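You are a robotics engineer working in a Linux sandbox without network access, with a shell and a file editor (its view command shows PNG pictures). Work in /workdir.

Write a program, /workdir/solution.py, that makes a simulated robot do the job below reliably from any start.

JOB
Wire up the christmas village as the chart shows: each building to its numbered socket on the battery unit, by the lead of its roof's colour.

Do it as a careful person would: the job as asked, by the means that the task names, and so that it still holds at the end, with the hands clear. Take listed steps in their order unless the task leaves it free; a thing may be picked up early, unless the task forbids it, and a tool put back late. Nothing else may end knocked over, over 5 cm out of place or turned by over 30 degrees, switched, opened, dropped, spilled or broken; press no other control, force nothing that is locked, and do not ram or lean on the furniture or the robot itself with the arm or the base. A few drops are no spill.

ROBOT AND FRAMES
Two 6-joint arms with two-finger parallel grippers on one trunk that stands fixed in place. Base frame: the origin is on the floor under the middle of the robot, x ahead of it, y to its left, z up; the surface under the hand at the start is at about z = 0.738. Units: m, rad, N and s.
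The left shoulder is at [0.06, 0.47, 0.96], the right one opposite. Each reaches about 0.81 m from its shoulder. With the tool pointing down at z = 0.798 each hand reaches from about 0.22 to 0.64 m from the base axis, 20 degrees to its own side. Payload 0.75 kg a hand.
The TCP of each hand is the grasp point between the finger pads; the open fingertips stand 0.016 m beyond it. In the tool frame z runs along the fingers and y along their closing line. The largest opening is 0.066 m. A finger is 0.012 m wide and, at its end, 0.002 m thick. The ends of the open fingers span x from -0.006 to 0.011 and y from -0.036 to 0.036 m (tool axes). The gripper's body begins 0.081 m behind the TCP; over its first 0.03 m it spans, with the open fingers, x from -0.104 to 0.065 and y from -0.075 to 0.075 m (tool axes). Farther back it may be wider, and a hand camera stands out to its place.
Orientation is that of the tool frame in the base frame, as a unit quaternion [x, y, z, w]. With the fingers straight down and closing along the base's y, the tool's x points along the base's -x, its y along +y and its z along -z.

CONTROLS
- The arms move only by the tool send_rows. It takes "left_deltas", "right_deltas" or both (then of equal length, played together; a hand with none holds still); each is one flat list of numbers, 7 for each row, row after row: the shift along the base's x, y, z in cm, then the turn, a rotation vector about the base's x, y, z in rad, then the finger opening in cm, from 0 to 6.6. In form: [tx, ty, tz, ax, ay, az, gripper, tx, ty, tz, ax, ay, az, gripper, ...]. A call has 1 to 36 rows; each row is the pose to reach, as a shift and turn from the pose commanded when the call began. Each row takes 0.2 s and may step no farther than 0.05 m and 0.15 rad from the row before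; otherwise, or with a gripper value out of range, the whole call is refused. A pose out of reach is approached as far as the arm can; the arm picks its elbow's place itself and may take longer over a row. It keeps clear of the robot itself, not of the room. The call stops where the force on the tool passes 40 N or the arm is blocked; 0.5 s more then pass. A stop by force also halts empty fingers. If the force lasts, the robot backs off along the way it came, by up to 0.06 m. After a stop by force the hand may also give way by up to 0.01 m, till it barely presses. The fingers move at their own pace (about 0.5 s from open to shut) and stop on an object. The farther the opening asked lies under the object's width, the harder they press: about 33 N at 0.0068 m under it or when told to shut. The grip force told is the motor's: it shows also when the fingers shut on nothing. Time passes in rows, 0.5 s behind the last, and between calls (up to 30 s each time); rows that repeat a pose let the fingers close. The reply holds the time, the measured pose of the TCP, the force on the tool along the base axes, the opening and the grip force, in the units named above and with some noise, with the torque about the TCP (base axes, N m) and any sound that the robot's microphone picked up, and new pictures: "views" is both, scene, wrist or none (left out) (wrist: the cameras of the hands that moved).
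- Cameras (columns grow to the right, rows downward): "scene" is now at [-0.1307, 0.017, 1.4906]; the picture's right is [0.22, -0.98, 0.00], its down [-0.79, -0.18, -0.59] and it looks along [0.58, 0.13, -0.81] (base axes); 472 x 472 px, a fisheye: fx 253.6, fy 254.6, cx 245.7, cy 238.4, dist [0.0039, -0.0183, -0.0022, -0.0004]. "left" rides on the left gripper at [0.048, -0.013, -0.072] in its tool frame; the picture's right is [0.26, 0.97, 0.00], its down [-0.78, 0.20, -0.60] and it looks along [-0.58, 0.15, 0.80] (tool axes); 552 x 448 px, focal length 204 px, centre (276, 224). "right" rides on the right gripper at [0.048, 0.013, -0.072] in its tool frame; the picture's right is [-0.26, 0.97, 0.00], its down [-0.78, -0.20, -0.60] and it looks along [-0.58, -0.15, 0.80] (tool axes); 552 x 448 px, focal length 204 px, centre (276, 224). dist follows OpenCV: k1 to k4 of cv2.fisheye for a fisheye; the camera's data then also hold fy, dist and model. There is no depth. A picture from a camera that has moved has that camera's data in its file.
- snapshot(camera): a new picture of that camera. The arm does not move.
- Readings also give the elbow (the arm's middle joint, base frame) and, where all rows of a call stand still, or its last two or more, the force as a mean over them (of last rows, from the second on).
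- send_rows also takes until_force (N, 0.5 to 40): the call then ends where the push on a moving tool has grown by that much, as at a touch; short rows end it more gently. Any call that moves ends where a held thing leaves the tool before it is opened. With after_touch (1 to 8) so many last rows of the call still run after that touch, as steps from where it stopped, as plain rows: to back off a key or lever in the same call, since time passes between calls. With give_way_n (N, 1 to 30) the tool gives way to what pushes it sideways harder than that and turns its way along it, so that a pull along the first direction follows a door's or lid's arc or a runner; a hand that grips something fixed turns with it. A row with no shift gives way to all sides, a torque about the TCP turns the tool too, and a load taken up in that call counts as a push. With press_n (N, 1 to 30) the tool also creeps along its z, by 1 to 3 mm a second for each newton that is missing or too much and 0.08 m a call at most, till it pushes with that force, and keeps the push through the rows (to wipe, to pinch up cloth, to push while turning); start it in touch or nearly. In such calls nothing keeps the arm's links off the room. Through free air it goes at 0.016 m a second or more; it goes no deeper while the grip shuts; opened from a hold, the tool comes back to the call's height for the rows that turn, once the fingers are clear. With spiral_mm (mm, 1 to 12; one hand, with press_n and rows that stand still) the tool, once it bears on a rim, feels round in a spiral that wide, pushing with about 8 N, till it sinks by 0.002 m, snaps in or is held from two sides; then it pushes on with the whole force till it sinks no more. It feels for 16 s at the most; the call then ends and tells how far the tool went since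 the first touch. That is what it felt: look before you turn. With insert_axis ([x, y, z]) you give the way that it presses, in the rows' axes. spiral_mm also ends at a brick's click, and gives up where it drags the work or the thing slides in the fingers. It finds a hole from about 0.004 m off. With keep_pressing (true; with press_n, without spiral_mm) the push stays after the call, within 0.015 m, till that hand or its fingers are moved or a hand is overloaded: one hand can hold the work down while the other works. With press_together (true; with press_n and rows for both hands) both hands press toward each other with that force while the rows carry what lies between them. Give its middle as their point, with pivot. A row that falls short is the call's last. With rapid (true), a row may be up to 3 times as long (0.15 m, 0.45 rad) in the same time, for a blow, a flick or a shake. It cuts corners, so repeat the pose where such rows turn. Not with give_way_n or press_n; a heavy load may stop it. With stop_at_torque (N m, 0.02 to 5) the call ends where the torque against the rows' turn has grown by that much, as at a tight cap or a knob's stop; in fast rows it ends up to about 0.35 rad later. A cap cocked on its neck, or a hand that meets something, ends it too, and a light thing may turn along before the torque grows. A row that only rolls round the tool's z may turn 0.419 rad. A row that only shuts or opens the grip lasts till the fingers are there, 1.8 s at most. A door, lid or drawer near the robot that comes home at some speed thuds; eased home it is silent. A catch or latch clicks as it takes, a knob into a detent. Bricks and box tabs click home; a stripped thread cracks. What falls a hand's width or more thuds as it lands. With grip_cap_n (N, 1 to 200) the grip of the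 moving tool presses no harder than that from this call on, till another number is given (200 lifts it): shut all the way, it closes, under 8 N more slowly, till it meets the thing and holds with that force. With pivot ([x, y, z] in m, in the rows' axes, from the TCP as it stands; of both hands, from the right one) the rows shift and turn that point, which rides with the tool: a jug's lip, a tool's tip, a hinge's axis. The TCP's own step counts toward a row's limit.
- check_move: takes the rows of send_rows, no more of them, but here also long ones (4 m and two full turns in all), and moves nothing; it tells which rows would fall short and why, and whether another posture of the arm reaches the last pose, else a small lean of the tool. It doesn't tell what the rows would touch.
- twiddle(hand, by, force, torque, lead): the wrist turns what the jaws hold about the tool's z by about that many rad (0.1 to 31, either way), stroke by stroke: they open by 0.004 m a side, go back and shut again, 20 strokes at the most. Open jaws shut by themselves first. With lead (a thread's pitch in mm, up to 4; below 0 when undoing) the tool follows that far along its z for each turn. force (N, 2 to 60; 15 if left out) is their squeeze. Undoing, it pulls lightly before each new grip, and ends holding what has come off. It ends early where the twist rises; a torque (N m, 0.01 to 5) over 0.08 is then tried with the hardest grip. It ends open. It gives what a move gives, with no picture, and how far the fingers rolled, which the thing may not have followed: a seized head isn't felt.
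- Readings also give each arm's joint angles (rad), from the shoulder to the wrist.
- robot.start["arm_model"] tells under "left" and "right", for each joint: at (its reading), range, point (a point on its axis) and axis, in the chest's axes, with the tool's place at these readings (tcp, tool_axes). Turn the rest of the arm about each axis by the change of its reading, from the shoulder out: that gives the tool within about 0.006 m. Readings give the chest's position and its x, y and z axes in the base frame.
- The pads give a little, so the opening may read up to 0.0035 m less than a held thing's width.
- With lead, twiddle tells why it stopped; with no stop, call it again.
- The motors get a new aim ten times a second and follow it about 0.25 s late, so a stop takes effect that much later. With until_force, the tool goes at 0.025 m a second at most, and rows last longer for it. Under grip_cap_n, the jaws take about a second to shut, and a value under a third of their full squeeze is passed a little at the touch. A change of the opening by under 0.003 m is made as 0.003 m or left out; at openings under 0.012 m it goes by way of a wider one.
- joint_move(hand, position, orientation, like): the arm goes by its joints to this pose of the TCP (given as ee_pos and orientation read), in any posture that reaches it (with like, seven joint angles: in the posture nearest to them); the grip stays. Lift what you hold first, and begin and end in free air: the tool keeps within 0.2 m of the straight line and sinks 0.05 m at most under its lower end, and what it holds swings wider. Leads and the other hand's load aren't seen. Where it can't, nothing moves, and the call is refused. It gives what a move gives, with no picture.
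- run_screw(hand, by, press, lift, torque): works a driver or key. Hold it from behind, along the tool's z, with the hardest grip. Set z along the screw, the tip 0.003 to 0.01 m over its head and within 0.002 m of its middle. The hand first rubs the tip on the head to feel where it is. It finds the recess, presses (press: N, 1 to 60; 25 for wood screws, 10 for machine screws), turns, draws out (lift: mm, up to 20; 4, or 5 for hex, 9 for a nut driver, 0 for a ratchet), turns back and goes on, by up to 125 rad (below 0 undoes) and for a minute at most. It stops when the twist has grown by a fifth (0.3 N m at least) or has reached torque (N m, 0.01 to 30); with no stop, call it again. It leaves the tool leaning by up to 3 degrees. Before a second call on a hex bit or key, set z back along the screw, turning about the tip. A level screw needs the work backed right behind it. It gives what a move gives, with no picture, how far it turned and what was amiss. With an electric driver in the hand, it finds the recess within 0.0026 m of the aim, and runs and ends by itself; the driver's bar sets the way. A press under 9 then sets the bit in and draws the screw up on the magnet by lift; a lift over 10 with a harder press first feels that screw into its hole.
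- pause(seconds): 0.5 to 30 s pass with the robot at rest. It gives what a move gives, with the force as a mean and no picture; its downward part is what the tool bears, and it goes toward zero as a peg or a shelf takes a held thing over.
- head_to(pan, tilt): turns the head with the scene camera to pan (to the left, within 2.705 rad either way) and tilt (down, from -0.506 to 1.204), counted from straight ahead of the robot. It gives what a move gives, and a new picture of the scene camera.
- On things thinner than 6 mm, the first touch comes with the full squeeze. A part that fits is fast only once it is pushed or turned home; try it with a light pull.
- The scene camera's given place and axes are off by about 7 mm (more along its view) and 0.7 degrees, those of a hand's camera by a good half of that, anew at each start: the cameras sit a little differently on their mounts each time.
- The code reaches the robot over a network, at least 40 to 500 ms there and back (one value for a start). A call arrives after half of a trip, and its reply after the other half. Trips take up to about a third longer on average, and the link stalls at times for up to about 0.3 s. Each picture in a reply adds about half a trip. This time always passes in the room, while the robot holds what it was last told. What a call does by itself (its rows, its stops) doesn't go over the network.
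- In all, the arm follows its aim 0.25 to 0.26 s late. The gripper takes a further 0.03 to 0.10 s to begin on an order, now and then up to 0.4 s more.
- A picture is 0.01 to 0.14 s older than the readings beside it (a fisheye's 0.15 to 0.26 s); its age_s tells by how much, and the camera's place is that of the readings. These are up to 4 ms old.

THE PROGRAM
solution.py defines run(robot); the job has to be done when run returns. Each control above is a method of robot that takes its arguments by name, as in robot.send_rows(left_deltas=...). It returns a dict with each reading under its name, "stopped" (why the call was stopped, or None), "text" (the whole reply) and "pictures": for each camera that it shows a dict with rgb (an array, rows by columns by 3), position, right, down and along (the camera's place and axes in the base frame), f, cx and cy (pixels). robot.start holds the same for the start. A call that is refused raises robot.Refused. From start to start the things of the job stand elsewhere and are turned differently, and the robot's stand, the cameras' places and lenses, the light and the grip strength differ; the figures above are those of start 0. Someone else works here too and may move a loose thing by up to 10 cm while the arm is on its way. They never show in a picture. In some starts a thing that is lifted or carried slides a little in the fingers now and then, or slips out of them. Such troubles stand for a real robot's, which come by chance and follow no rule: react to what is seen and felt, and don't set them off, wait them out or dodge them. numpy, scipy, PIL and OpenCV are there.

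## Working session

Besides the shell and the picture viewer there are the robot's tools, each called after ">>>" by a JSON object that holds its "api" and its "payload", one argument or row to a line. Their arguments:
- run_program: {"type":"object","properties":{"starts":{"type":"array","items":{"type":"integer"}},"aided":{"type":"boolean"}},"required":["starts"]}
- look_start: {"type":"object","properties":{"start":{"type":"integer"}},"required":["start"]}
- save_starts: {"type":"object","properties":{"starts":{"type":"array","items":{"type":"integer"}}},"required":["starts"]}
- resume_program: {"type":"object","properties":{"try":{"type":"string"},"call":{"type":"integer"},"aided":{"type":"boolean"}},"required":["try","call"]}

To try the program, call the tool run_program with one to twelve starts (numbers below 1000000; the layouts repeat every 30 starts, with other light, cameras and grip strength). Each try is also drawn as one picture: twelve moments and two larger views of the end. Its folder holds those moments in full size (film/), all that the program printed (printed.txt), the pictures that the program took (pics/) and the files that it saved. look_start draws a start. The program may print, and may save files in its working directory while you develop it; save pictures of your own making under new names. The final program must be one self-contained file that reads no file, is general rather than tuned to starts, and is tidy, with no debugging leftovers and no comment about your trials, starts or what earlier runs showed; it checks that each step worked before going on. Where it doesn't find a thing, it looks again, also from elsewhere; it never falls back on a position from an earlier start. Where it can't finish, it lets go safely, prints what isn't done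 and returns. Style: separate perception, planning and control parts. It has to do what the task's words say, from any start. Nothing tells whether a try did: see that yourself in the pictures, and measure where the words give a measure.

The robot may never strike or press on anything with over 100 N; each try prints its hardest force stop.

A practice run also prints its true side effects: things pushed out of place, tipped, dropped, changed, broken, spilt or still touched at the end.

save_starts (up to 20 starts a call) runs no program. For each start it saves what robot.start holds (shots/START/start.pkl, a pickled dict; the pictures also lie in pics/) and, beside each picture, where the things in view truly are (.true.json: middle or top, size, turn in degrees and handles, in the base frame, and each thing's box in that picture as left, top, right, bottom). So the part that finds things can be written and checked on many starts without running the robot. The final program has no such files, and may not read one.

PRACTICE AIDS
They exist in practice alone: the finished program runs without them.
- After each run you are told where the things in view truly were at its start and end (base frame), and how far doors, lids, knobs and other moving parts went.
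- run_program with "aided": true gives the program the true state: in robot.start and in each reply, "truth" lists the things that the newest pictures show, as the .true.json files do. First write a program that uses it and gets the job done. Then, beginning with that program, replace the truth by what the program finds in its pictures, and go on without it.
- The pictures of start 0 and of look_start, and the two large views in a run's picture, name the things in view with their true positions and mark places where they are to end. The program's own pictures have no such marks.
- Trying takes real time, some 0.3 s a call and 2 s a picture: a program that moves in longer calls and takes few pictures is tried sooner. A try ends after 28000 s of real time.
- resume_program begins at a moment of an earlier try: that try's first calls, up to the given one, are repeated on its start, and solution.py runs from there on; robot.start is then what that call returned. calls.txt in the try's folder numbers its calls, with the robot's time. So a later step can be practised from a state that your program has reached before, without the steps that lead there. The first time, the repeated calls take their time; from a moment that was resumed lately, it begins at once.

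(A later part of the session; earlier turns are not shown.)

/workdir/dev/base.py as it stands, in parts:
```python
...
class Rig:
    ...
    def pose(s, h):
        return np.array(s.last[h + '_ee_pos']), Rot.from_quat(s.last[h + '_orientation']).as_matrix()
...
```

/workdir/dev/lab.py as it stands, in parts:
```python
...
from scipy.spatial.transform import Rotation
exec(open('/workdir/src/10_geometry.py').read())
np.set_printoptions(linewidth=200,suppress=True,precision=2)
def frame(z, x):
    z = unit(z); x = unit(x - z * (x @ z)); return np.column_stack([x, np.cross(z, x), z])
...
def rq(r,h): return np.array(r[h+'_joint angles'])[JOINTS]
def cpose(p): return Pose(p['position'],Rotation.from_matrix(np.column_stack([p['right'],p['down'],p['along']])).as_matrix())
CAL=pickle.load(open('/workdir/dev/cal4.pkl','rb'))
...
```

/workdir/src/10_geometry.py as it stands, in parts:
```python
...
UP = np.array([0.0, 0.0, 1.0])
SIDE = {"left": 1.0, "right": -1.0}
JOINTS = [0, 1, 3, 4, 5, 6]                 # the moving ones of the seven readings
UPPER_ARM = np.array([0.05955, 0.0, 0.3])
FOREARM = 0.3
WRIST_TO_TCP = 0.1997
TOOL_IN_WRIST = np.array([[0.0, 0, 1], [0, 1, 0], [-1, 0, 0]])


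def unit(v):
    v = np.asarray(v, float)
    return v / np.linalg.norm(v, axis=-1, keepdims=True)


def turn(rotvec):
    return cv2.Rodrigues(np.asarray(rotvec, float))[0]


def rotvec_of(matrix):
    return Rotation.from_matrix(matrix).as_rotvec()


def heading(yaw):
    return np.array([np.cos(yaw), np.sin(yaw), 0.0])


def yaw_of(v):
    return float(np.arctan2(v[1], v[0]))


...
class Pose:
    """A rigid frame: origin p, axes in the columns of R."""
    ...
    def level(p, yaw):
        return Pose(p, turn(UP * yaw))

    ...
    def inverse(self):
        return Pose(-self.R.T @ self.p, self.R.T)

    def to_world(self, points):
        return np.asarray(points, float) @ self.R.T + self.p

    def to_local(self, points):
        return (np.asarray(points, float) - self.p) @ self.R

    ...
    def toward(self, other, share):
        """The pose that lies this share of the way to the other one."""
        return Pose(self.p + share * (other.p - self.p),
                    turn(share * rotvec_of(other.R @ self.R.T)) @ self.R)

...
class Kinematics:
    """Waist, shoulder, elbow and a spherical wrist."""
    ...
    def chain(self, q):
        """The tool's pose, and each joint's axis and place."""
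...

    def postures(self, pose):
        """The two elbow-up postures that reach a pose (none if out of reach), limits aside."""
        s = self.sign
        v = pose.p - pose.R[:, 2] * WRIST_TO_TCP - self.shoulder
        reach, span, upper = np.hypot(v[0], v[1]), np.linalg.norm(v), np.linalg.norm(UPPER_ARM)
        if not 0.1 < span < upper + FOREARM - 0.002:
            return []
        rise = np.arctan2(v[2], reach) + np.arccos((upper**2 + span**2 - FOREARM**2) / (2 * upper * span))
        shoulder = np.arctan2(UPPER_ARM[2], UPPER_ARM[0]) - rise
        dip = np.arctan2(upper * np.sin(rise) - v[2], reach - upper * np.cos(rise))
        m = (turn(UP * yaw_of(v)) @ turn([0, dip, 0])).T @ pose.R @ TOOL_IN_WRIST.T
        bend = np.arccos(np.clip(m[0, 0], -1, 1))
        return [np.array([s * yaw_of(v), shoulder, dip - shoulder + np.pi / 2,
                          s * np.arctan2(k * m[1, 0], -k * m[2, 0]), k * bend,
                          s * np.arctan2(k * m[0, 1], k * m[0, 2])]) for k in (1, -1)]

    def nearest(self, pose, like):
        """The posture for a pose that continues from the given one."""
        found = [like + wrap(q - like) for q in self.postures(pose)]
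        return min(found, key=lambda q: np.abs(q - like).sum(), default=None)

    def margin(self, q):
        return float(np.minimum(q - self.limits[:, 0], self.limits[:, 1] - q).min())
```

View /workdir/dev/v/a.png

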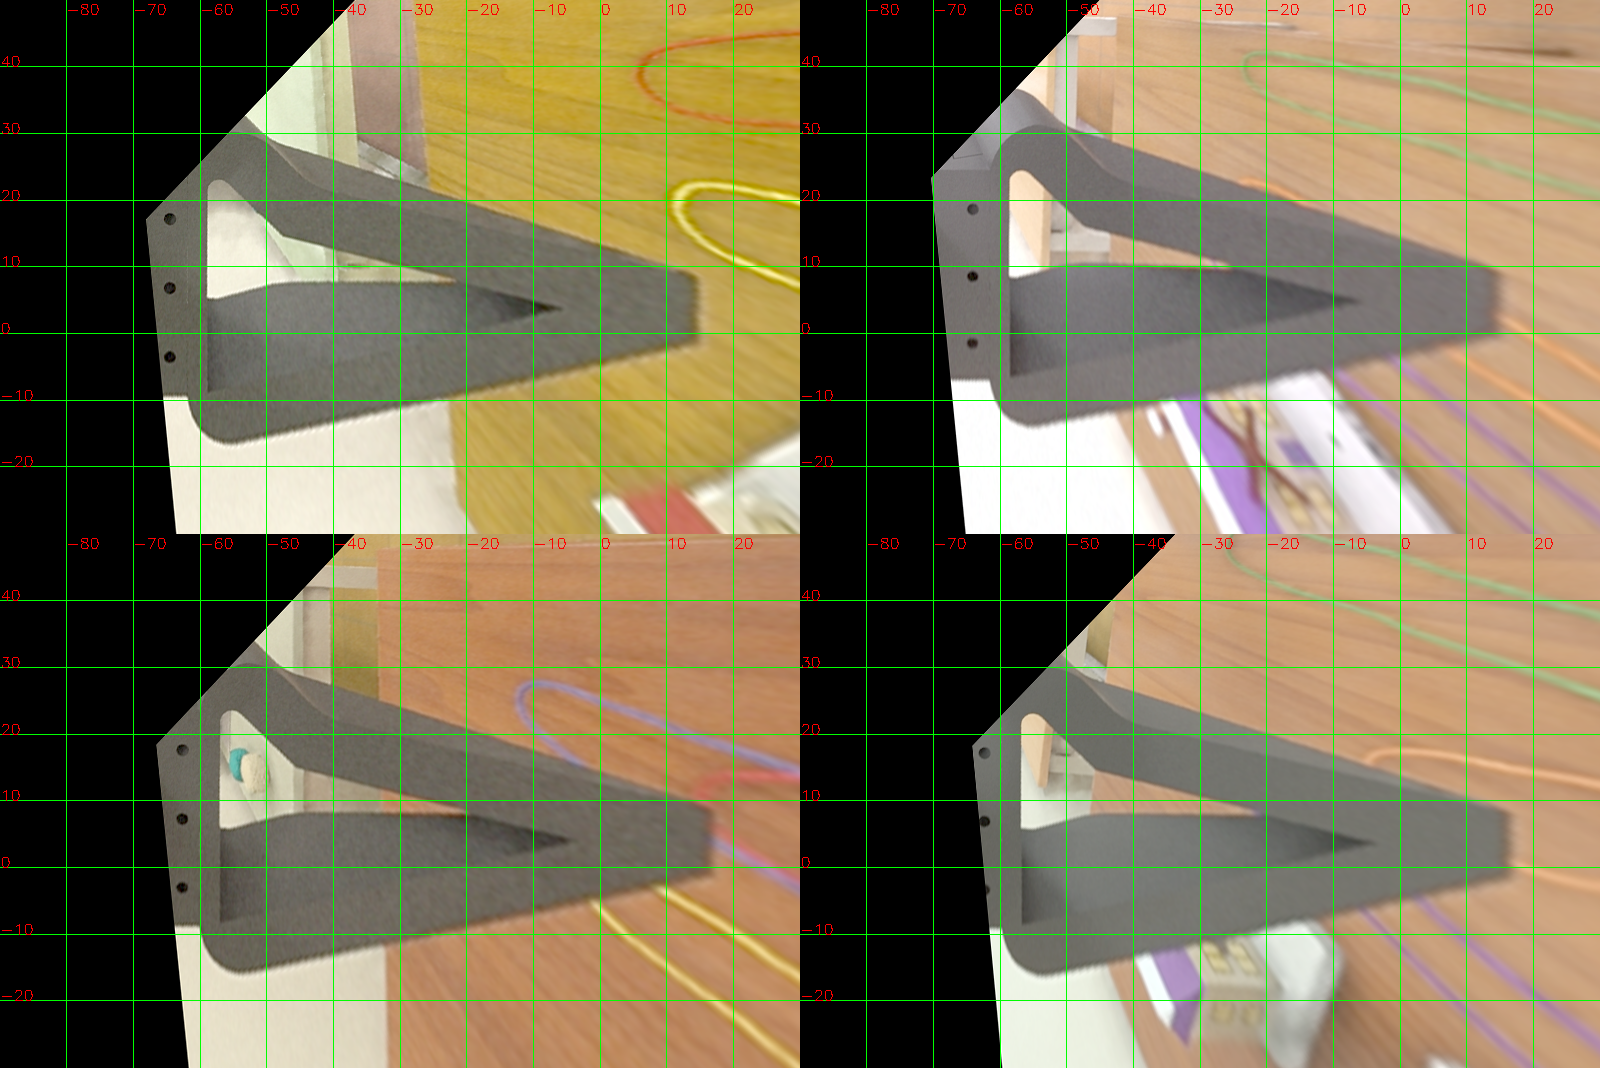

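```bash
cd /workdir; cat > src/00_header.py <<'E'
"""Wire up the christmas village as its chart shows.

The head camera finds the battery unit. Each arm then calibrates its joints and its camera on
the unit's markings, and the hand cameras read the chart and find the buildings and the plugs.
Every lead goes into its building first and into its numbered socket afterwards.

Parts: geometry, models, perception, planning, control, the job. Units: m, rad, N.
"""
from dataclasses import dataclass, field
from functools import lru_cache
from itertools import combinations, product

import cv2
import numpy as np
from scipy.optimize import least_squares
from scipy.spatial.transform import Rotation
E
python3 - <<'E'
s=open('/workdir/src/10_geometry.py').read()
a=s.index("    def postures(self, pose):");b=s.index("    def nearest(")
s=s[:a]+'''    def _reach(self, point, tip):
        """Waist, shoulder and elbow that bring a tip (in the forearm's frame) nearest to a point."""
        v = point - self.shoulder
        out = np.sqrt(max(v[0]**2 + v[1]**2 - tip[1]**2, 1e-6))
        upper, fore = np.linalg.norm(UPPER_ARM), np.hypot(tip[0], tip[2])
        span = np.clip(np.hypot(out, v[2]), abs(upper - fore) + 0.01, upper + fore - 0.004)
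        rise = np.arctan2(v[2], out) + np.arccos((upper**2 + span**2 - fore**2) / (2 * upper * span))
        fold = np.arccos((span**2 - upper**2 - fore**2) / (2 * upper * fore))
        slant = np.arctan2(UPPER_ARM[2], UPPER_ARM[0])
        return [self.sign * (yaw_of(v) - np.arctan2(tip[1], out)), slant - rise,
                fold + np.arctan2(tip[2], tip[0]) - slant + np.pi / 2]

    def placed(self, point, wrist):
        """The posture with these wrist angles that brings the TCP nearest to a point."""
        hand = turn([self.sign * wrist[0], 0, 0]) @ turn([0, wrist[1], 0])[:, 0]
        return np.r_[self._reach(point, hand * WRIST_TO_TCP + [FOREARM, 0, 0]), wrist]

    def postures(self, pose):
        """The two elbow-up postures that reach a pose (none if out of reach), limits aside."""
        s = self.sign
        wrist = pose.p - pose.R[:, 2] * WRIST_TO_TCP
        if not 0.15 < np.linalg.norm(wrist - self.shoulder) < WRIST_REACH:
            return []
        arm = self._reach(wrist, [FOREARM, 0, 0])
        fore = turn(UP * s * arm[0]) @ turn([0, arm[1] + arm[2] - np.pi / 2, 0])
        m = fore.T @ pose.R @ TOOL_IN_WRIST.T
        bend = np.arccos(np.clip(m[0, 0], -1, 1))
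        return [np.array([*arm, s * np.arctan2(k * m[1, 0], -k * m[2, 0]), k * bend,
                          s * np.arctan2(k * m[0, 1], k * m[0, 2])]) for k in (1, -1)]

'''+s[b:]
s=s.replace("WRIST_TO_TCP = 0.1997\n","WRIST_TO_TCP = 0.1997\nWRIST_REACH = 0.598\n")
open('/workdir/src/10_geometry.py','w').write(s)
E
cat > src/20_model.py <<'E'
# ----------------------------------------------------------------------------
# Models of the hand and of the things
# ----------------------------------------------------------------------------

TABLE_GUESS = 0.74                          # only to begin the search for the true height
SOCKETS = 6
SOCKET_PITCH = 0.04
RING_RADIUS, HOLE_RADIUS = 0.0092, 0.0035
DIGIT_OFFSET = -0.028                       # from a socket toward the unit's front
UNIT_HEIGHT, BASE_HEIGHT, HOUSE_HEIGHT, CHART_HEIGHT = 0.036, 0.018, 0.16, 0.3
WIDE_OPEN = 0.066

# Cross-sections in the tool frame: z, x from, x to, y from, y to (fingers: y from the pad).
FINGER = np.array([[0.0155, -0.0015, 0.0085, 0, 0.002], [-0.042, -0.0135, 0.022, 0, 0.023],
                   [-0.055, -0.016, 0.030, 0, 0.027], [-0.081, -0.010, 0.024, 0, 0.027]])
HAND_PARTS = [[[-0.081, -0.030, 0.035, -0.075, 0.075], [-0.115, -0.030, 0.035, -0.075, 0.075]],
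              [[-0.095, -0.103, -0.030, -0.022, 0.022], [-0.135, -0.118, -0.030, -0.022, 0.022]],
              [[-0.070, 0.040, 0.056, -0.028, 0.028], [-0.082, 0.035, 0.067, -0.028, 0.028],
               [-0.100, 0.035, 0.060, -0.028, 0.028]],
              [[-0.115, -0.050, 0.035, -0.035, 0.035], [-0.235, -0.055, 0.035, -0.035, 0.035]]]


def finger_sections(opening, side):
    return np.c_[FINGER[:, :3], side * (FINGER[:, 3:] + opening / 2)]


def outline_points(sections, step):
    """Points all over the skin of a body that is given by rectangular cross-sections."""
    def spread(a, b):
        return np.linspace(a, b, 2 + int(np.max(np.abs(b - a)) / step))

    sections, points = np.array(sections), []
    for near, far in zip(sections, sections[1:]):
        for z, x0, x1, y0, y1 in spread(near, far):
            points += [(x, y, z) for x in spread(x0, x1) for y in spread(y0, y1)
                       if x in (x0, x1) or y in (y0, y1) or z == sections[0, 0]]
    return np.array(points)


@lru_cache(maxsize=None)
def hand_points(opening):
    fingers = [outline_points(finger_sections(opening, side), 0.008) for side in (1, -1)]
    return np.vstack(fingers + [outline_points(part, 0.018) for part in HAND_PARTS])


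@dataclass
class Block:
    """An upright obstacle: its extent along x and y of a level frame, and its top's height."""
    frame: Pose
    x: tuple
    y: tuple
    top: float

    def beside(self, points):
        local = self.frame.to_local(points)[..., :2]
        return np.maximum([self.x[0], self.y[0]] - local, local - [self.x[1], self.y[1]])

    def covers(self, points, margin=0.0):
        return self.beside(points).max(-1) < margin

    def distance(self, points):
        gaps = np.concatenate([self.beside(points), points[..., 2:] - self.top], -1)
        return np.linalg.norm(np.maximum(gaps, 0), axis=-1) + np.minimum(gaps.max(-1), 0)


def socket_places():
    """The sockets in the battery unit's frame (x to its back, y to its left), number 1 first."""
    return np.outer((SOCKETS - 1) / 2 - np.arange(SOCKETS), [0, SOCKET_PITCH, 0])


def mark_places():
    """The rings and then the digits, in the battery unit's frame."""
    return np.vstack([socket_places(), socket_places() + [DIGIT_OFFSET, 0, 0]])


@dataclass
class Village:
    """What is known of the things on the table."""
    table: float = TABLE_GUESS
    unit: Pose = None                               # on top, in the middle of the row of sockets
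    buildings: dict = field(default_factory=dict)   # by colour: at the socket, x toward the house

    def blocks(self):
        if not self.buildings:
            ahead = Pose([self.unit.p[0] if self.unit else 0.4, 0, 0])
            return [Block(ahead, (-1, 1), (-1, 1), self.table + 0.07),
                    Block(ahead, (0.06, 1), (-1, 1), self.table + HOUSE_HEIGHT + 0.01),
                    Block(ahead, (0.22, 1), (-1, 1), self.table + CHART_HEIGHT)]
E
cat > src/30_cameras.py <<'E'
# ----------------------------------------------------------------------------
# Perception: pictures and calibration
# ----------------------------------------------------------------------------

class Calibration:
    """How far an arm's joints and its camera's mount are off from what is read."""
    SPREAD = np.array([0.03, 0.015, 0.015, 0.06, 0.06, 0.06] + [0.004] * 3 + [0.007] * 3)

    def __init__(self, kinematics):
        self.kinematics = kinematics
        self.values = np.zeros(12)

    @property
    def offsets(self):
        return self.values[:6]

    @property
    def mount(self):
        return Pose(self.values[6:9], turn(self.values[9:]))

    def true(self, angles, read):
        """Where a frame on the hand is that is read so at these joint readings."""
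        forward = self.kinematics.forward
        return forward(angles + self.offsets) * forward(angles).inverse() * read


class Lens:
    def __init__(self, picture):
        self.size = np.array(picture["rgb"].shape[1::-1])
        self.focal = np.array([picture["f"], picture.get("fy", picture["f"])])
        self.centre = np.array([picture["cx"], picture["cy"]]) - 0.5
        self.fisheye = picture["dist"] if picture.get("model") == "fisheye" else None

    def pixels(self, local):
        if self.fisheye is None:
            return self.centre + self.focal * local[..., :2] / np.maximum(local[..., 2:], 1e-3)
        off = np.maximum(np.linalg.norm(local[..., :2], axis=-1, keepdims=True), 1e-9)
        angle = np.arctan2(off, local[..., 2:])
        bent = angle * np.polyval([*self.fisheye[::-1], 1], angle**2)
        return self.centre + self.focal * local[..., :2] * bent / off

    def free_of_fingers(self, mount, opening, margin=0.002):
        """A mask of the pixels that the fingers leave free."""
        mask = np.ones(self.size[::-1], np.uint8)
        for side in (1, -1):
            sections = finger_sections(opening, side) + margin * np.array([1, -1, 1, -side, side])
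            for k in range(len(sections) - 1):
                local = mount.to_local(outline_points(sections[k:k + 2], 0.01))
                pixels = self.pixels(local[local[:, 2] > 0.003])
                cv2.fillConvexPoly(mask, cv2.convexHull(pixels.astype(np.int32)), 0)
        return mask


def camera_pose(picture):
    axes = np.column_stack([picture["right"], picture["down"], picture["along"]])
    return Pose(picture["position"], Rotation.from_matrix(axes).as_matrix())


class View:
    """A picture and where it was taken from; a hand's view follows that hand's calibration."""

    def __init__(self, picture, calibration=None, angles=None, free=None):
        self.rgb = picture["rgb"].astype(np.float32)
        self.lens = Lens(picture)
        self.read = camera_pose(picture)
        self.calibration, self.angles = calibration, angles
        self.free = np.ones(self.rgb.shape[:2], np.uint8) if free is None else free

    @property
    def camera(self):
        if self.calibration is None:
            return self.read
        return self.calibration.true(self.angles, self.read) * self.calibration.mount

    def pixels(self, points):
        return self.lens.pixels(self.camera.to_local(points))


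class Patch:
    """A view laid flat onto a plane: rows run along the plane's x, columns along its y."""

    def __init__(self, view, plane, half_x, half_y, cell):
        self.plane, self.cell = plane, cell
        self.middle = np.round(np.array([half_x, half_y]) / cell).astype(int)
        self.points = self.place(np.moveaxis(np.indices(2 * self.middle + 1), 0, -1))
        pixels = np.clip(view.pixels(self.points), -9, 9999).astype(np.float32)
        self.rgb = cv2.remap(view.rgb, pixels, None, cv2.INTER_LINEAR, borderMode=cv2.BORDER_REPLICATE)
        self.seen = cv2.remap(view.free, pixels, None, cv2.INTER_NEAREST) > 0

    def place(self, cells):
        return self.plane.p + (np.asarray(cells) - self.middle) * self.cell @ self.plane.R[:, :2].T

    def cells(self, points):
        return self.plane.to_local(points)[..., :2] / self.cell + self.middle

    def stencil(self, radius, yaw=0.0):
        """The x and y of a square of cells about its middle, in axes turned by yaw."""
        n = int(np.ceil(radius / self.cell))
        x, y = np.mgrid[-n:n + 1, -n:n + 1] * self.cell
        return x * np.cos(yaw) + y * np.sin(yaw), y * np.cos(yaw) - x * np.sin(yaw)


def likeness(image, pattern):
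    """The normalised correlation of a pattern with an image, at each of the image's cells."""
    padded = np.pad(image, [(n // 2, n // 2) for n in pattern.shape], mode="edge")
    return cv2.matchTemplate(padded.astype(np.float32), pattern.astype(np.float32), cv2.TM_CCOEFF_NORMED)


def mean_over(image, shape):
    """The image's mean over a shape that is laid on each cell."""
    return cv2.filter2D(image.astype(np.float32), -1, (shape / shape.sum()).astype(np.float32),
                        borderType=cv2.BORDER_REPLICATE)


def peaks(score, least, apart):
    """The cells of the local maxima, best first."""
    highest = cv2.dilate(score, np.ones((2 * apart + 1,) * 2, np.uint8))
    cells = np.argwhere((score >= highest) & (score > least))
    return cells[np.argsort(-score[tuple(cells.T)])]


@dataclass
class Sighting:
    """Where a view shows some named marks that lie at one height over the table."""
    view: View
    names: list
    height: float
    places: np.ndarray

    def __post_init__(self):
        self.pixels = self.view.pixels(self.places)


def adjust(sightings, table):
    """Fit calibrations, table height and marks to all sightings; the calibrations are updated.

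    Returns the table's height, the marks' places by name, and each sighting's misfit in pixels.
    """
    calibrations = list(dict.fromkeys(s.view.calibration for s in sightings))
    marks = {name: np.r_[place[:2], s.height] for s in sightings for name, place in zip(s.names, s.places)}
    rows = [[list(marks).index(name) for name in s.names] for s in sightings]
    first, count = np.array(list(marks.values())), 12 * len(calibrations)

    def apply(x):
        for calibration, values in zip(calibrations, x[:count].reshape(-1, 12)):
            calibration.values = values * Calibration.SPREAD
        return first + np.c_[x[count + 1:].reshape(-1, 2) * 0.01, np.full(len(first), table + x[count] * 0.01)]

    def misfits(x):
        places = apply(x)
        return [(s.view.pixels(places[row]) - s.pixels).ravel() for s, row in zip(sightings, rows)]

    start = np.concatenate([c.values / Calibration.SPREAD for c in calibrations] + [np.zeros(1 + 2 * len(first))])
    best = least_squares(lambda x: np.concatenate(misfits(x) + [0.3 * x[:count + 1]]), start,
                         loss="soft_l1", f_scale=1.0, xtol=1e-5, ftol=1e-5).x
    return (table + best[count] * 0.01, dict(zip(marks, apply(best))),
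            np.array([np.sqrt(np.mean(m**2)) for m in misfits(best)]))
E
cat > src/32_unit.py <<'E'
# ----------------------------------------------------------------------------
# Perception: the battery unit
# ----------------------------------------------------------------------------

def find_unit_roughly(view, table):
    """The dark green box with white marks, in a view of the whole table."""
    patch = Patch(view, Pose([0.45, 0, table + UNIT_HEIGHT]), 0.4, 0.6, 0.004)
    red, green, _ = np.moveaxis(patch.rgb, -1, 0)
    greenish = np.clip((green - red) / (green + red + 20), -0.15, 0.1)
    pale = patch.rgb.min(-1)
    ground = cv2.morphologyEx(pale, cv2.MORPH_OPEN, np.ones((7, 7), np.uint8))
    marked = (pale - ground) / (pale + ground + 20)
    best = (0.2, None)
    for yaw in np.radians(np.arange(-88, 92, 4)):
        x, y = patch.stencil(0.16, yaw)
        inside = (abs(x + 0.005) < 0.04) & (abs(y) < 0.125)
        around = (abs(x + 0.012) < 0.07) & (abs(y) < 0.15) & ~inside
        marks = (abs(x + 0.014) < 0.024) & (abs(y) < 0.11) & (np.cos(2 * np.pi * y / SOCKET_PITCH) < -0.3)
        score = (mean_over(greenish, inside) - mean_over(greenish, around)
                 + mean_over(marked, marks) - mean_over(marked, inside & ~marks))
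        if score.max() > best[0]:
            best = (score.max(), Pose.level(patch.place(np.unravel_index(score.argmax(), score.shape)), yaw))
    return best[1]


def find_rings(patch):
    """The places of the white rings round empty sockets."""
    radius = np.hypot(*patch.stencil(RING_RADIUS + 0.003))
    ring = cv2.GaussianBlur(((radius > HOLE_RADIUS) & (radius < RING_RADIUS)).astype(np.float32), (0, 0), 1)
    pale = patch.rgb.min(-1)
    contrast = mean_over(pale, ring) / (mean_over(pale, radius < HOLE_RADIUS) + 5)
    score = likeness(pale, ring) * patch.seen * (contrast > 1.15)
    return patch.place(peaks(score, 0.55, int(0.012 / patch.cell))[:20])


def white_middle(view, frame, half_x, half_y):
    """The middle of the white mark that lies in a window, or None if it isn't wholly there."""
    patch = Patch(view, frame, half_x, half_y, 0.0004)
    pale = patch.rgb.min(-1)
    rim = np.ones(pale.shape, bool)
    rim[2:-2, 2:-2] = False
    terms = np.dstack([*np.indices(pale.shape), np.ones(pale.shape)])
    lift = pale - terms @ np.linalg.lstsq(terms[rim], pale[rim], rcond=None)[0]
    top = np.percentile(lift, 97)
    weight = np.clip(lift / max(top, 1) - 0.35, 0, 0.3)
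    if top < 20 or not patch.seen.all() or weight[rim].mean() > 0.004:
        return None
    return np.tensordot(weight / weight.sum(), patch.points, 2)


def sight_unit(view, rough):
    """The rings and digits of the whole, empty battery unit, looked for about a rough pose."""
    rings = find_rings(Patch(view, rough, 0.12, 0.22, 0.001))
    for ends in combinations(rings, 2):
        first, last = sorted(ends, key=lambda p: -rough.to_local(p)[1])
        scale = np.linalg.norm(first - last) / ((SOCKETS - 1) * SOCKET_PITCH)
        gaps = np.linalg.norm(np.linspace(first, last, SOCKETS)[:, None] - rings, axis=-1)
        if not 0.8 < scale < 1.25 or gaps.min(1).max() > 0.006:
            continue
        yaw = yaw_of(first - last) - np.pi / 2
        found = {}
        for number, ring in enumerate(rings[gaps.argmin(1)], 1):
            digit = ring + heading(yaw) * DIGIT_OFFSET * scale
            found["ring", number] = white_middle(view, Pose.level(ring, yaw), 0.0125 * scale, 0.014 * scale)
            found["digit", number] = white_middle(view, Pose.level(digit, yaw), 0.0145 * scale, 0.015 * scale)
        found = {name: place for name, place in found.items() if place is not None}
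        if len(found) >= SOCKETS:
            return Sighting(view, list(found), UNIT_HEIGHT, np.array(list(found.values())))
    return None


def unit_from_marks(marks):
    rings = np.array([marks["ring", number] for number in range(1, SOCKETS + 1)])
    return Pose.level(rings.mean(0), yaw_of(socket_places()[:, 1] @ rings) - np.pi / 2)
E
cat > dev/S.py <<'E'
"""load src/*.py as one namespace"""
import glob,pickle,json,time,sys,os
for _f in sorted(glob.glob('/workdir/src/*.py')): exec(compile(open(_f).read(),_f,'exec'))
np.set_printoptions(linewidth=200,suppress=True,precision=2)
def show(ims,cols,name='a'):
    ims=[np.clip(i if i.ndim==3 else np.dstack([i]*3),0,255).astype(np.uint8) for i in ims]
    H=max(i.shape[0] for i in ims)+2;W=max(i.shape[1] for i in ims)+2;M=np.zeros((-(-len(ims)//cols)*H,cols*W,3),np.uint8)
    for k,i in enumerate(ims): M[k//cols*H:k//cols*H+i.shape[0],k%cols*W:k%cols*W+i.shape[1]]=i
    cv2.imwrite(f'/workdir/dev/v/{name}.png',M[...,::-1])
def label(im,t,c=(0,255,255)):
    im=np.ascontiguousarray(np.clip(im,0,255).astype(np.uint8));cv2.putText(im,str(t),(3,13),0,.45,c,1,cv2.LINE_AA);return im
E
cat > dev/t.py <<'E'
import sys;sys.path.insert(0,'dev')
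from S import *
ims=[]
for s in range(30):
    r=pickle.load(open(f'shots/{s}/start.pkl','rb'));v=View(r['pictures']['scene']);t=time.time();u=find_unit_roughly(v,.74)
    if u is None: print(s,'none');continue
    ims.append(label(Patch(v,u,.08,.16,.0015).rgb[::-1,::-1],s))
print(time.time()-t)
show(ims,6)
CAL=pickle.load(open('/workdir/dev/cal4.pkl','rb'))
for s in range(4):
    L=pickle.load(open(f'runs/005_start{s}/log.pkl','rb'));s0=L[0][2]
    cal={h:Calibration(Kinematics(h,s0['arm_model'][h],s0['chest position'])) for h in SIDE}
    u=find_unit_roughly(View(s0['pictures']['scene']),.74);S=[];n=0
    for i,(nm,a,r) in enumerate(L):
        if nm=='send_rows' and r.get('pictures'):
            for h,p in r['pictures'].items():
                T=Pose(r[h+'_ee_pos'],Rotation.from_quat(r[h+'_orientation']).as_matrix())
                v=View(p,cal[h],np.array(r[h+'_joint angles'])[JOINTS],Lens(p).free_of_fingers(T.inverse()*camera_pose(p),r[h+'_grip_width']))
                g=sight_unit(v,u);n+=1
                if g: S.append(g)
    t=time.time();tb,mk,mf=adjust(S,.74);U=unit_from_marks(mk)
    print(s,n,len(S),np.mean([len(g.names) for g in S]),round(time.time()-t,1),tb,U.p*1e3,np.degrees(U.yaw),np.percentile(mf,[50,90,100]))
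    print((U.to_local([mk[k] for k in sorted(mk)])*1e3)[:,:2].T)
    for k,h in enumerate(SIDE): print(np.degrees(cal[h].offsets),np.degrees(cal[h].offsets-CAL['off'][2*s+k]),cal[h].values[6:9]*1e3)
E
python3 dev/t.py
```

```text
0.3738689422607422
0 72 44 10.590909090909092 2.9 0.7351243353266195 [427.7   58.46 771.12] 8.260936766983745 [0.3  0.69 1.37]
[[-30.12 -29.48 -28.88 -29.28 -28.8  -29.15  -0.02   0.     0.02   0.02  -0.01  -0.01]
 [100.05  60.19  19.6  -20.42 -59.36 -99.1   99.8   59.8   20.   -20.01 -59.82 -99.78]]
[ 0.93  0.67 -0.27 -2.32 -2.79  0.75] [-0.3   0.58 -0.61  0.03  0.02 -0.18] [-2.95 -0.9  -0.12]
[-0.36  0.32 -0.13  0.71 -1.89  1.74] [-0.35  0.46 -0.39 -0.01 -0.04  0.02] [-3.07 -0.76  3.6 ]
1 72 39 10.58974358974359 3.7 0.7403513110722588 [ 385.77 -111.64  776.35] 10.192858585055685 [0.15 0.24 0.52]
[[-30.28 -29.56 -28.89 -29.26 -28.8  -29.12  -0.01   0.01   0.    -0.01   0.     0.  ]
 [100.31  60.27  19.55 -20.54 -59.5  -99.28  99.97  59.9   20.01 -20.04 -59.89 -99.95]]
[ 0.24  0.58 -0.74 -0.75  0.79  2.46] [ 0.16  0.03  0.1   0.   -0.   -0.34] [-2.2   0.38  7.33]
[-0.37 -0.12  0.26  0.88 -0.19  1.77] [ 0.16  0.04  0.14  0.03  0.   -0.04] [-1.23 -2.36 -7.27]
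2 72 47 10.829787234042554 4.7 0.7282366553967892 [469.06  59.04 764.24] -9.976286699275198 [0.16 0.23 0.45]
[[-29.97 -29.39 -28.83 -29.17 -28.78 -29.08  -0.03   0.02   0.01   0.01   0.01  -0.02]
 [100.31  60.27  19.61 -20.42 -59.42 -99.1   99.92  59.86  20.03 -20.02 -59.86 -99.92]]
[ 0.24  0.14  0.28 -1.11 -1.39  0.29] [-0.09  0.17  0.01 -0.01 -0.01  0.45] [ 3.7  -1.2   1.38]
[-0.77 -0.14  0.48  2.42 -1.67 -3.44] [ 0.05  0.26 -0.24  0.02 -0.   -0.17] [-2.02 -2.25 -3.26]
3 72 51 10.490196078431373 4.2 0.743276884401483 [437.71  -8.18 779.28] -9.932897998961257 [0.25 0.39 0.62]
[[-29.93 -29.4  -28.83 -29.18 -28.65 -28.96  -0.04   0.02   0.03   0.02  -0.01  -0.02]
 [100.2   60.28  19.65 -20.43 -59.42 -99.1   99.84  59.83  20.04 -19.99 -59.82 -99.9 ]]
[-0.5   0.14  0.38  2.11 -0.76  1.86] [ 0.35  0.33 -0.06 -0.   -0.   -0.37] [-3.85 -2.12 -0.3 ]
[-2.3  -0.09  0.47  4.55  1.66 -3.29] [ 0.16  0.13  0.35 -0.01 -0.02  0.23] [-1.02 -1.54  3.29]
```

View /workdir/dev/v/a.png

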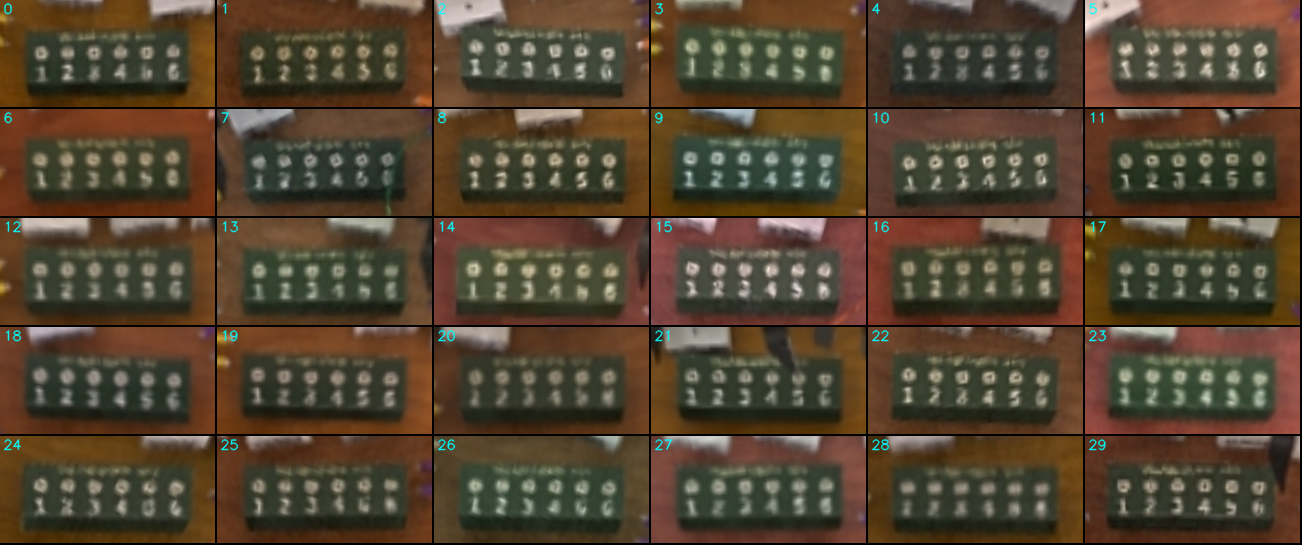

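```bash
cd /workdir; sed -i 's/DIGIT_OFFSET = -0.028 /DIGIT_OFFSET = -0.029 /' src/20_model.py; sed -i 's/\[0.3 \* x\[:count + 1\]\]/[x[:count + 1]]/' src/30_cameras.py
cat > src/40_planning.py <<'E'
# ----------------------------------------------------------------------------
# Planning: postures, routes and places to look from
# ----------------------------------------------------------------------------

JOINT_MARGIN = 0.1
FOREARM_RADIUS = 0.045
GAZE = unit([0.0, -0.62, 1.0])              # in the camera's frame, into the part free of fingers


def frame_from(z, x):
    """The rotation with this z axis whose x axis is nearest to the given one."""
    z = unit(z)
    x = unit(x - z * (x @ z))
    return np.column_stack([x, np.cross(z, x), z])


class Planner:
    """Chooses one arm's motions among the known obstacles. Postures are true joint angles."""

    def __init__(self, arm, village):
        self.arm, self.village, self.kinematics = arm, village, arm.kinematics

    def allowed(self, q, margin=JOINT_MARGIN):
        return q is not None and self.kinematics.margin(q - self.arm.calibration.offsets) > margin

    def postures(self, pose):
        return [q for q in self.kinematics.postures(pose) if self.allowed(q)]

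    def clearance(self, q, opening, blocks):
        """The least distance of the hand and the forearm from the obstacles."""
        tool, _, places = self.kinematics.chain(q)
        hand, forearm = tool.to_world(hand_points(opening)), np.linspace(places[2], places[3], 10)
        points = np.vstack([hand, forearm])
        radii = np.r_[np.zeros(len(hand)), np.full(len(forearm), FOREARM_RADIUS)]
        lowest = (points[:, 2] - radii).min()
        return min([(block.distance(points) - radii).min() for block in blocks
                    if block.top > lowest - 0.05], default=0.05)

    def blend(self, start, goal, via=()):
        """Postures that take the TCP along straight legs, the wrist turning on the middle ones."""
        corners = np.array([self.kinematics.forward(start).p, *via, self.kinematics.forward(goal).p])
        lengths = np.linalg.norm(np.diff(corners, axis=0), axis=1)
        turning = lengths + 0.01
        if len(turning) > 2:
            turning[[0, -1]] = 0
        wrists = start[3:] + np.outer(np.r_[0, np.cumsum(turning)] / turning.sum(), (goal - start)[3:])
        keys, path = np.hstack([corners, wrists]), []
        for a, b, length in zip(keys, keys[1:], lengths):
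            steps = int(np.ceil(max(length / 0.03, np.linalg.norm((b - a)[3:]) / 0.13)))
            path += [self.kinematics.placed(key[:3], key[3:]) for key in np.linspace(a, b, steps + 1)[1:]]
        return path[:-1] + [goal]

    def route(self, goal, opening):
        """A clear way from the present posture, rising no higher than it has to."""
        start, blocks = self.arm.posture, self.village.blocks()
        ends = [self.kinematics.forward(q).p for q in (start, goal)]
        wanted = min(0.02, *(self.clearance(q, opening, blocks) - 0.003 for q in (start, goal)))
        best = (-np.inf, None)
        for height in np.r_[0, max(ends[0][2], ends[1][2]) + np.array([0, 0.04, 0.08, 0.13, 0.2])]:
            path = self.blend(start, goal, [np.r_[end[:2], height] for end in ends if height])
            clearance = min(self.clearance(q, opening, blocks) if self.allowed(q, 0) else -1 for q in path)
            if clearance >= wanted:
                return path
            best = max(best, (clearance, path), key=lambda option: option[0])
        return best[1] if best[0] > min(0, wanted) else None

    def rest_posture(self):
        """Fingers down, close before the shoulder: clear of the table, the other arm and the head's view."""
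        place = self.kinematics.shoulder + [0.24, 0.03 * SIDE[self.arm.hand], 0.09]
        return self.kinematics.postures(Pose(place, frame_from(-UP, -heading(0))))[0]

    def viewpoints(self, points, directions, distances):
        """Postures from which the open hand's camera sees all the points."""
        target, blocks, mount = np.mean(points, 0), self.village.blocks(), self.arm.mount
        free, aimed = self.arm.free_pixels(WIDE_OPEN), frame_from(GAZE, np.array([1.0, 0, 0])).T
        found = []
        for direction, distance, spin in product(directions, distances, np.radians(np.arange(0, 360, 30))):
            axes = frame_from(direction, heading(0.1)) @ turn(UP * spin) @ aimed
            camera = Pose(target - direction * distance, axes)
            tool = camera * mount.inverse()
            pixels = self.arm.lens.pixels(camera.to_local(points)).astype(int)
            if tool.R[2, 2] > -0.15 or (pixels < 8).any() or (pixels >= self.arm.lens.size - 8).any():
                continue
            if free[pixels[:, 1], pixels[:, 0]].all() and self.in_front(tool):
                found += [q for q in self.postures(tool) if self.clearance(q, WIDE_OPEN, blocks) > 0.02]
        return found

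    def in_front(self, tool):
        """Whether the hand and wrist keep well away from the robot's own trunk and shoulder."""
        ends = np.array([tool.p, tool.p - tool.R[:, 2] * WRIST_TO_TCP]) - self.kinematics.shoulder
        return ends[:, 0].min() > 0.08 and np.linalg.norm(ends[:, :2], axis=1).min() > 0.2


def looking_down(azimuths, dips):
    """Directions of view for all pairs of these angles, given in degrees."""
    return [heading(a) * np.cos(d) - UP * np.sin(d) for a, d in product(np.radians(azimuths), np.radians(dips))]


def effort(a, b):
    """About how long it takes from one posture to another."""
    return float(np.linalg.norm((a - b) * [2, 2, 2, 1, 1, 1]))


def varied(postures, start, count):
    """Some postures that differ as much as can be, in an order that makes a short tour."""
    weighted = np.array(postures) * [3, 3, 3, 1, 1.5, 0.7]
    chosen = [int(np.argmin([effort(q, start) for q in postures]))]
    while len(chosen) < min(count, len(postures)):
        chosen.append(int(np.linalg.norm(weighted[:, None] - weighted[chosen], axis=-1).min(1).argmax()))
    tour = [start] + [postures[i] for i in chosen]
    for _, (i, j) in product(range(4), combinations(range(1, len(tour) + 1), 2)):
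        other = tour[:i] + tour[i:j][::-1] + tour[j:]
        if sum(map(effort, other, other[1:])) < sum(map(effort, tour, tour[1:])):
            tour = other
    return tour[1:]
E
cat > src/50_control.py <<'E'
# ----------------------------------------------------------------------------
# Control: one arm
# ----------------------------------------------------------------------------

class Setback(Exception):
    """A step did not work out; the job may try it another way."""


SAG = np.array([0, -0.016, -0.010, 0, 0, 0])            # how far the joints' aim lies off where they rest
FRICTION = np.array([0.004, 0.010, 0.009, 0.004, 0.004, 0.004])   # and how far it must lead to move them
ROW_SHIFT, ROW_TURN, ROWS_PER_CALL = 0.048, 0.145, 36


class Arm:
    """Moves one arm through true postures, and keeps track of what its motors aim at."""

    def __init__(self, robot, hand):
        self.robot, self.hand = robot, hand
        self.kinematics = Kinematics(hand, robot.start["arm_model"][hand], robot.start["chest position"])
        self.calibration = Calibration(self.kinematics)
        self.note(robot.start)
        picture = robot.start["pictures"][hand]
        self.lens, self.nominal_mount = Lens(picture), self.read.inverse() * camera_pose(picture)
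        self.opening = WIDE_OPEN
        self.aim = self.read

    def note(self, reply):
        self.reply = reply
        self.angles = np.array(self.reading("joint angles"))[JOINTS]
        self.read = Pose(self.reading("ee_pos"), Rotation.from_quat(self.reading("orientation")).as_matrix())

    def reading(self, name):
        return self.reply[f"{self.hand}_{name}"]

    @property
    def posture(self):
        return self.angles + self.calibration.offsets

    @property
    def pose(self):
        return self.calibration.true(self.angles, self.read)

    @property
    def mount(self):
        return self.nominal_mount * self.calibration.mount

    def free_pixels(self, opening):
        return self.lens.free_of_fingers(self.mount, opening)

    def look(self):
        picture = self.robot.snapshot(camera=self.hand)["pictures"][self.hand]
        return View(picture, self.calibration, self.angles, self.free_pixels(self.reading("grip_width")))

    def send(self, aims, **options):
        """Play aims for the motors, split into rows and calls of allowed length."""
        rows = []
        for a, b in zip([self.aim] + aims, aims):
            steps = 1 + int(max(np.linalg.norm(b.p - a.p) / ROW_SHIFT,
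                                np.linalg.norm(rotvec_of(b.R @ a.R.T)) / ROW_TURN))
            rows += [a.toward(b, (i + 1) / steps) for i in range(steps)]
        for first in range(0, len(rows), ROWS_PER_CALL):
            part = rows[first:first + ROWS_PER_CALL]
            deltas = [[*100 * (row.p - self.aim.p), *rotvec_of(row.R @ self.aim.R.T), round(100 * self.opening, 3)]
                      for row in part]
            self.note(self.robot.send_rows(**{f"{self.hand}_deltas": np.ravel(deltas).tolist()}, **options))
            self.aim = part[-1]
            if self.reply["stopped"]:
                self.aim = self.kinematics.forward(self.angles + SAG)
                raise Setback(f"the {self.hand} arm was stopped: {self.reply['stopped']}")

    def follow(self, path):
        self.send([self.kinematics.forward(q - self.calibration.offsets + SAG) for q in path])
E
cat > src/60_job.py <<'E'
# ----------------------------------------------------------------------------
# The job
# ----------------------------------------------------------------------------

class Job:
    def __init__(self, robot):
        self.robot = robot
        self.village = Village()
        self.arms = {hand: Arm(robot, hand) for hand in SIDE}
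        self.planners = {arm: Planner(arm, self.village) for arm in self.arms.values()}

    def go(self, arm, posture):
        path = self.planners[arm].route(posture, arm.opening)
        if path is None:
            raise Setback("no clear way")
        arm.follow(path)
        NOTE("go", arm.hand, len(path), np.round((arm.posture - posture) * 1e3))

    def overview(self):
        for arm in self.arms.values():
            self.go(arm, self.planners[arm].rest_posture())
        self.robot.head_to(pan=0.0, tilt=0.9)
        return View(self.robot.snapshot(camera="scene")["pictures"]["scene"])

    def look_at(self, arm, points, directions, distances):
        options = self.planners[arm].viewpoints(points, directions, distances)
        NOTE("options", len(options))
        if not options:
            return None
        self.go(arm, min(options, key=lambda q: effort(q, arm.posture)))
        return arm.look()

    def run(self):
        v = self.village
        view = self.overview()
        KEEP("scene", view)
        v.unit = find_unit_roughly(view, v.table)
        sightings = []
        for arm in self.arms.values():
            corners = v.unit.to_world([[x, y, 0] for x in (-0.05, 0.02) for y in np.linspace(-0.125, 0.125, 6)])
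            options = self.planners[arm].viewpoints(corners, looking_down(range(0, 360, 30), (42, 58, 75)), (0.17, 0.22, 0.28))
            NOTE("cal options", len(options))
            for q in varied(options, arm.posture, 12):
                try:
                    self.go(arm, q)
                except Setback as e:
                    NOTE(e)
                    continue
                view = arm.look()
                KEEP("cal", view)
                seen = sight_unit(view, v.unit)
                NOTE("seen", seen and len(seen.names))
                sightings += [seen] if seen else []
            v.table, marks, misfits = adjust(sightings, v.table)
            v.unit = unit_from_marks(marks)
            NOTE("fit", v.table, v.unit.p, misfits)
            side = SIDE[arm.hand]
            for kind, x, y, z, hx, hy, dirs, dist in (
                    [("houses", v.unit.p[0] + 0.15, v.unit.p[1] + side * y, 0.03, 0.08, 0.16, looking_down((-30, -15, 0, 15, 30), (50, 60)), (0.28, 0.32)) for y in (0.04, 0.2, 0.36)] +
                    [("leads", v.unit.p[0] + x, v.unit.p[1] + side * y, 0.0, 0.09, 0.12, looking_down(range(0, 360, 45), (75, 88)), (0.26, 0.3)) for x, y in ((0.04, 0.26), (-0.1, 0.26), (-0.1, 0.08))] +
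                    [("chart", v.unit.p[0] + 0.33, v.unit.p[1], 0.14, 0.05, 0.2, looking_down((-20, 0, 20), (30, 38)), (0.42, 0.48))]):
                try:
                    view = self.look_at(arm, np.array([[x + a * hx, y + b * hy, v.table + z] for a in (-1, 0, 1) for b in (-1, 0, 1)]), dirs, dist)
                except Setback as e:
                    NOTE(e)
                    continue
                if view:
                    KEEP(kind, view)
            self.go(arm, self.planners[arm].rest_posture())


def run(robot):
    Job(robot).run()
E
cat > dev/tail.py <<'E'


# ---- development wrapper ----
import pickle, time, traceback
np.set_printoptions(linewidth=200, suppress=True, precision=4)
cv2.setNumThreads(1)
_LOG, _KEPT, _OUT = [], [], open("notes.txt", "w")
_JOB = []


def NOTE(*a):
    r = _LOG[-1][2]
    print(f"[{len(_LOG) - 1} {r.get('time_s')}]", *a, file=_OUT, flush=True)


def KEEP(kind, view=None, **more):
    job = _JOB[0]
    hand = [h for h, a in job.arms.items() if view is not None and a.calibration is view.calibration]
    _KEPT.append(dict(kind=kind, call=len(_LOG) - 1, hand=hand[0] if hand else "scene",
                      cal={h: a.calibration.values.copy() for h, a in job.arms.items()}, village=_plain(job.village), **_plain(more)))


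def _plain(x):
    if isinstance(x, dict):
        return {k: _plain(v) for k, v in x.items()}
    if isinstance(x, (list, tuple)):
        return type(x)(_plain(v) for v in x)
    if type(x).__name__ in ("View", "Arm", "Patch"):
        return None
    if hasattr(x, "__dict__") and not isinstance(x, np.ndarray):
        return {"__class__": type(x).__name__, **_plain(vars(x))}
    return x


class _Spy:
    def __init__(self, robot):
        self._robot, self.start, self.Refused = robot, robot.start, robot.Refused
        _LOG.append(("start", {}, robot.start))

    def __getattr__(self, name):
        def call(**k):
            r = getattr(self._robot, name)(**k)
            _LOG.append((name, k, r))
            if _JOB:
                r["_aim"] = {h: (a.aim.p, a.aim.R) for h, a in _JOB[0].arms.items()}
            return r
        return call


_run, _init = run, Job.__init__


def _spy_init(self, robot):
    _init(self, robot)
    _JOB.append(self)


Job.__init__ = _spy_init


def run(robot):
    t0, c0 = time.time(), time.process_time()
    try:
        _run(_Spy(robot))
    except Exception:
        NOTE("CRASH", traceback.format_exc())
        print("CRASH", traceback.format_exc()[-600:])
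    finally:
        NOTE("real", round(time.time() - t0), "cpu", round(time.process_time() - c0))
        pickle.dump((_LOG, _KEPT), open("log.pkl", "wb"))
E
cat > dev/build.sh <<'E'
#!/bin/bash
# build.sh [final]
cd /workdir
python3 - "$@" <<'P'
import glob,sys,re
s="\n\n".join(open(f).read() for f in sorted(glob.glob('src/*.py')))
if 'final' in sys.argv:
    s="".join(l for l in s.splitlines(True) if not re.match(r'\s*(NOTE|KEEP)\(',l))
else: s+=open('dev/tail.py').read()
compile(s,'solution.py','exec');open('solution.py','w').write(s);print(len(s.splitlines()),'lines')
P
E
chmod +x dev/build.sh; dev/build.sh
```

```text
826 lines
```

>>> {"api": "run_program", "payload": {
  "starts": [0,1],
  "aided": true
}}

```text
start 0: the program ran to its end; ended at 183 s after 88 calls; force stops 0; side effects: none; picture: runs/012_start0/film.png
truly, at the start (base frame, m): red lead middle [0.354, 0.387, 0.74]; red plug middle [0.287, 0.242, 0.744], turned 162.0 degrees; red plug middle [0.323, 0.231, 0.744], turned 162.0 degrees; blue lead middle [0.303, 0.279, 0.741]; blue plug middle [0.289, 0.14, 0.744], turned 178.0 degrees; blue plug middle [0.328, 0.138, 0.744], turned 178.0 degrees; yellow lead middle [0.465, 0.38, 0.74]; yellow plug middle [0.438, 0.239, 0.744], turned 176.0 degrees; yellow plug middle [0.474, 0.236, 0.744], turned 176.0 degrees; green lead middle [0.317, -0.203, 0.74]; green plug middle [0.246, -0.078, 0.744], turned 23.0 degrees; green plug middle [0.281, -0.064, 0.744], turned 23.0 degrees; orange lead middle [0.329, -0.306, 0.741]; orange plug middle [0.339, -0.164, 0.744], turned -15.0 degrees; orange plug middle [0.38, -0.17, 0.744], turned -5.0 degrees; purple lead middle [0.443, -0.313, 0.74]
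truly, at the end (base frame, m): red lead middle [0.354, 0.387, 0.74]; red plug middle [0.323, 0.231, 0.744], turned 162.0 degrees; blue lead middle [0.303, 0.279, 0.741]; blue plug middle [0.289, 0.14, 0.744], turned 178.0 degrees; blue plug middle [0.328, 0.138, 0.744], turned 178.0 degrees; yellow lead middle [0.465, 0.38, 0.74]; yellow plug middle [0.438, 0.239, 0.744], turned 176.0 degrees; yellow plug middle [0.474, 0.236, 0.744], turned 176.0 degrees; green lead middle [0.317, -0.203, 0.74]; green plug middle [0.246, -0.078, 0.744], turned 23.0 degrees; green plug middle [0.281, -0.064, 0.744], turned 23.0 degrees; orange lead middle [0.329, -0.306, 0.741]; orange plug middle [0.339, -0.164, 0.744], turned -15.0 degrees; orange plug middle [0.38, -0.17, 0.744], turned -5.0 degrees; purple lead middle [0.443, -0.313, 0.74]; purple plug middle [0.421, -0.168, 0.744], turned 25.0 degrees

start 1: the program ran to its end; ended at 134 s after 86 calls; force stops 0; side effects: none; picture: runs/012_start1/film.png
truly, at the start (base frame, m): red lead middle [0.264, 0.224, 0.743]; red plug middle [0.221, 0.071, 0.747], turned 171.0 degrees; red plug middle [0.258, 0.065, 0.747], turned 171.0 degrees; blue lead middle [0.407, 0.24, 0.743]; blue plug middle [0.353, 0.122, 0.747], turned 138.0 degrees; blue plug middle [0.382, 0.096, 0.747], turned 138.0 degrees; yellow lead middle [0.46, 0.223, 0.743]; yellow plug middle [0.426, 0.083, 0.747], turned 173.0 degrees; yellow plug middle [0.462, 0.078, 0.747], turned 173.0 degrees; green lead middle [0.29, -0.464, 0.743]; green plug middle [0.234, -0.332, 0.747], turned 16.0 degrees; green plug middle [0.27, -0.321, 0.747], turned 16.0 degrees; orange lead middle [0.351, -0.429, 0.743]; orange plug middle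 [0.322, -0.288, 0.747], turned 4.0 degrees; orange plug middle [0.359, -0.286, 0.747], turned 1.0 degrees; purple lead middle [0.384, -0.487, 0.744]
truly, at the end (base frame, m): red lead middle [0.264, 0.224, 0.743]; red plug middle [0.221, 0.071, 0.747], turned 171.0 degrees; red plug middle [0.258, 0.065, 0.747], turned 171.0 degrees; blue lead middle [0.407, 0.24, 0.743]; blue plug middle [0.353, 0.122, 0.747], turned 138.0 degrees; blue plug middle [0.382, 0.096, 0.747], turned 138.0 degrees; yellow lead middle [0.46, 0.223, 0.743]; yellow plug middle [0.426, 0.083, 0.747], turned 173.0 degrees; yellow plug middle [0.462, 0.078, 0.747], turned 173.0 degrees; green lead middle [0.29, -0.464, 0.743]; green plug middle [0.234, -0.332, 0.747], turned 16.0 degrees; green plug middle [0.27, -0.321, 0.747], turned 16.0 degrees; orange lead middle [0.351, -0.429, 0.743]; orange plug middle [0.322, -0.288, 0.747], turned 4.0 degrees; orange plug middle [0.359, -0.286, 0.747], turned 1.0 degrees; purple lead middle [0.384, -0.487, 0.744]
```

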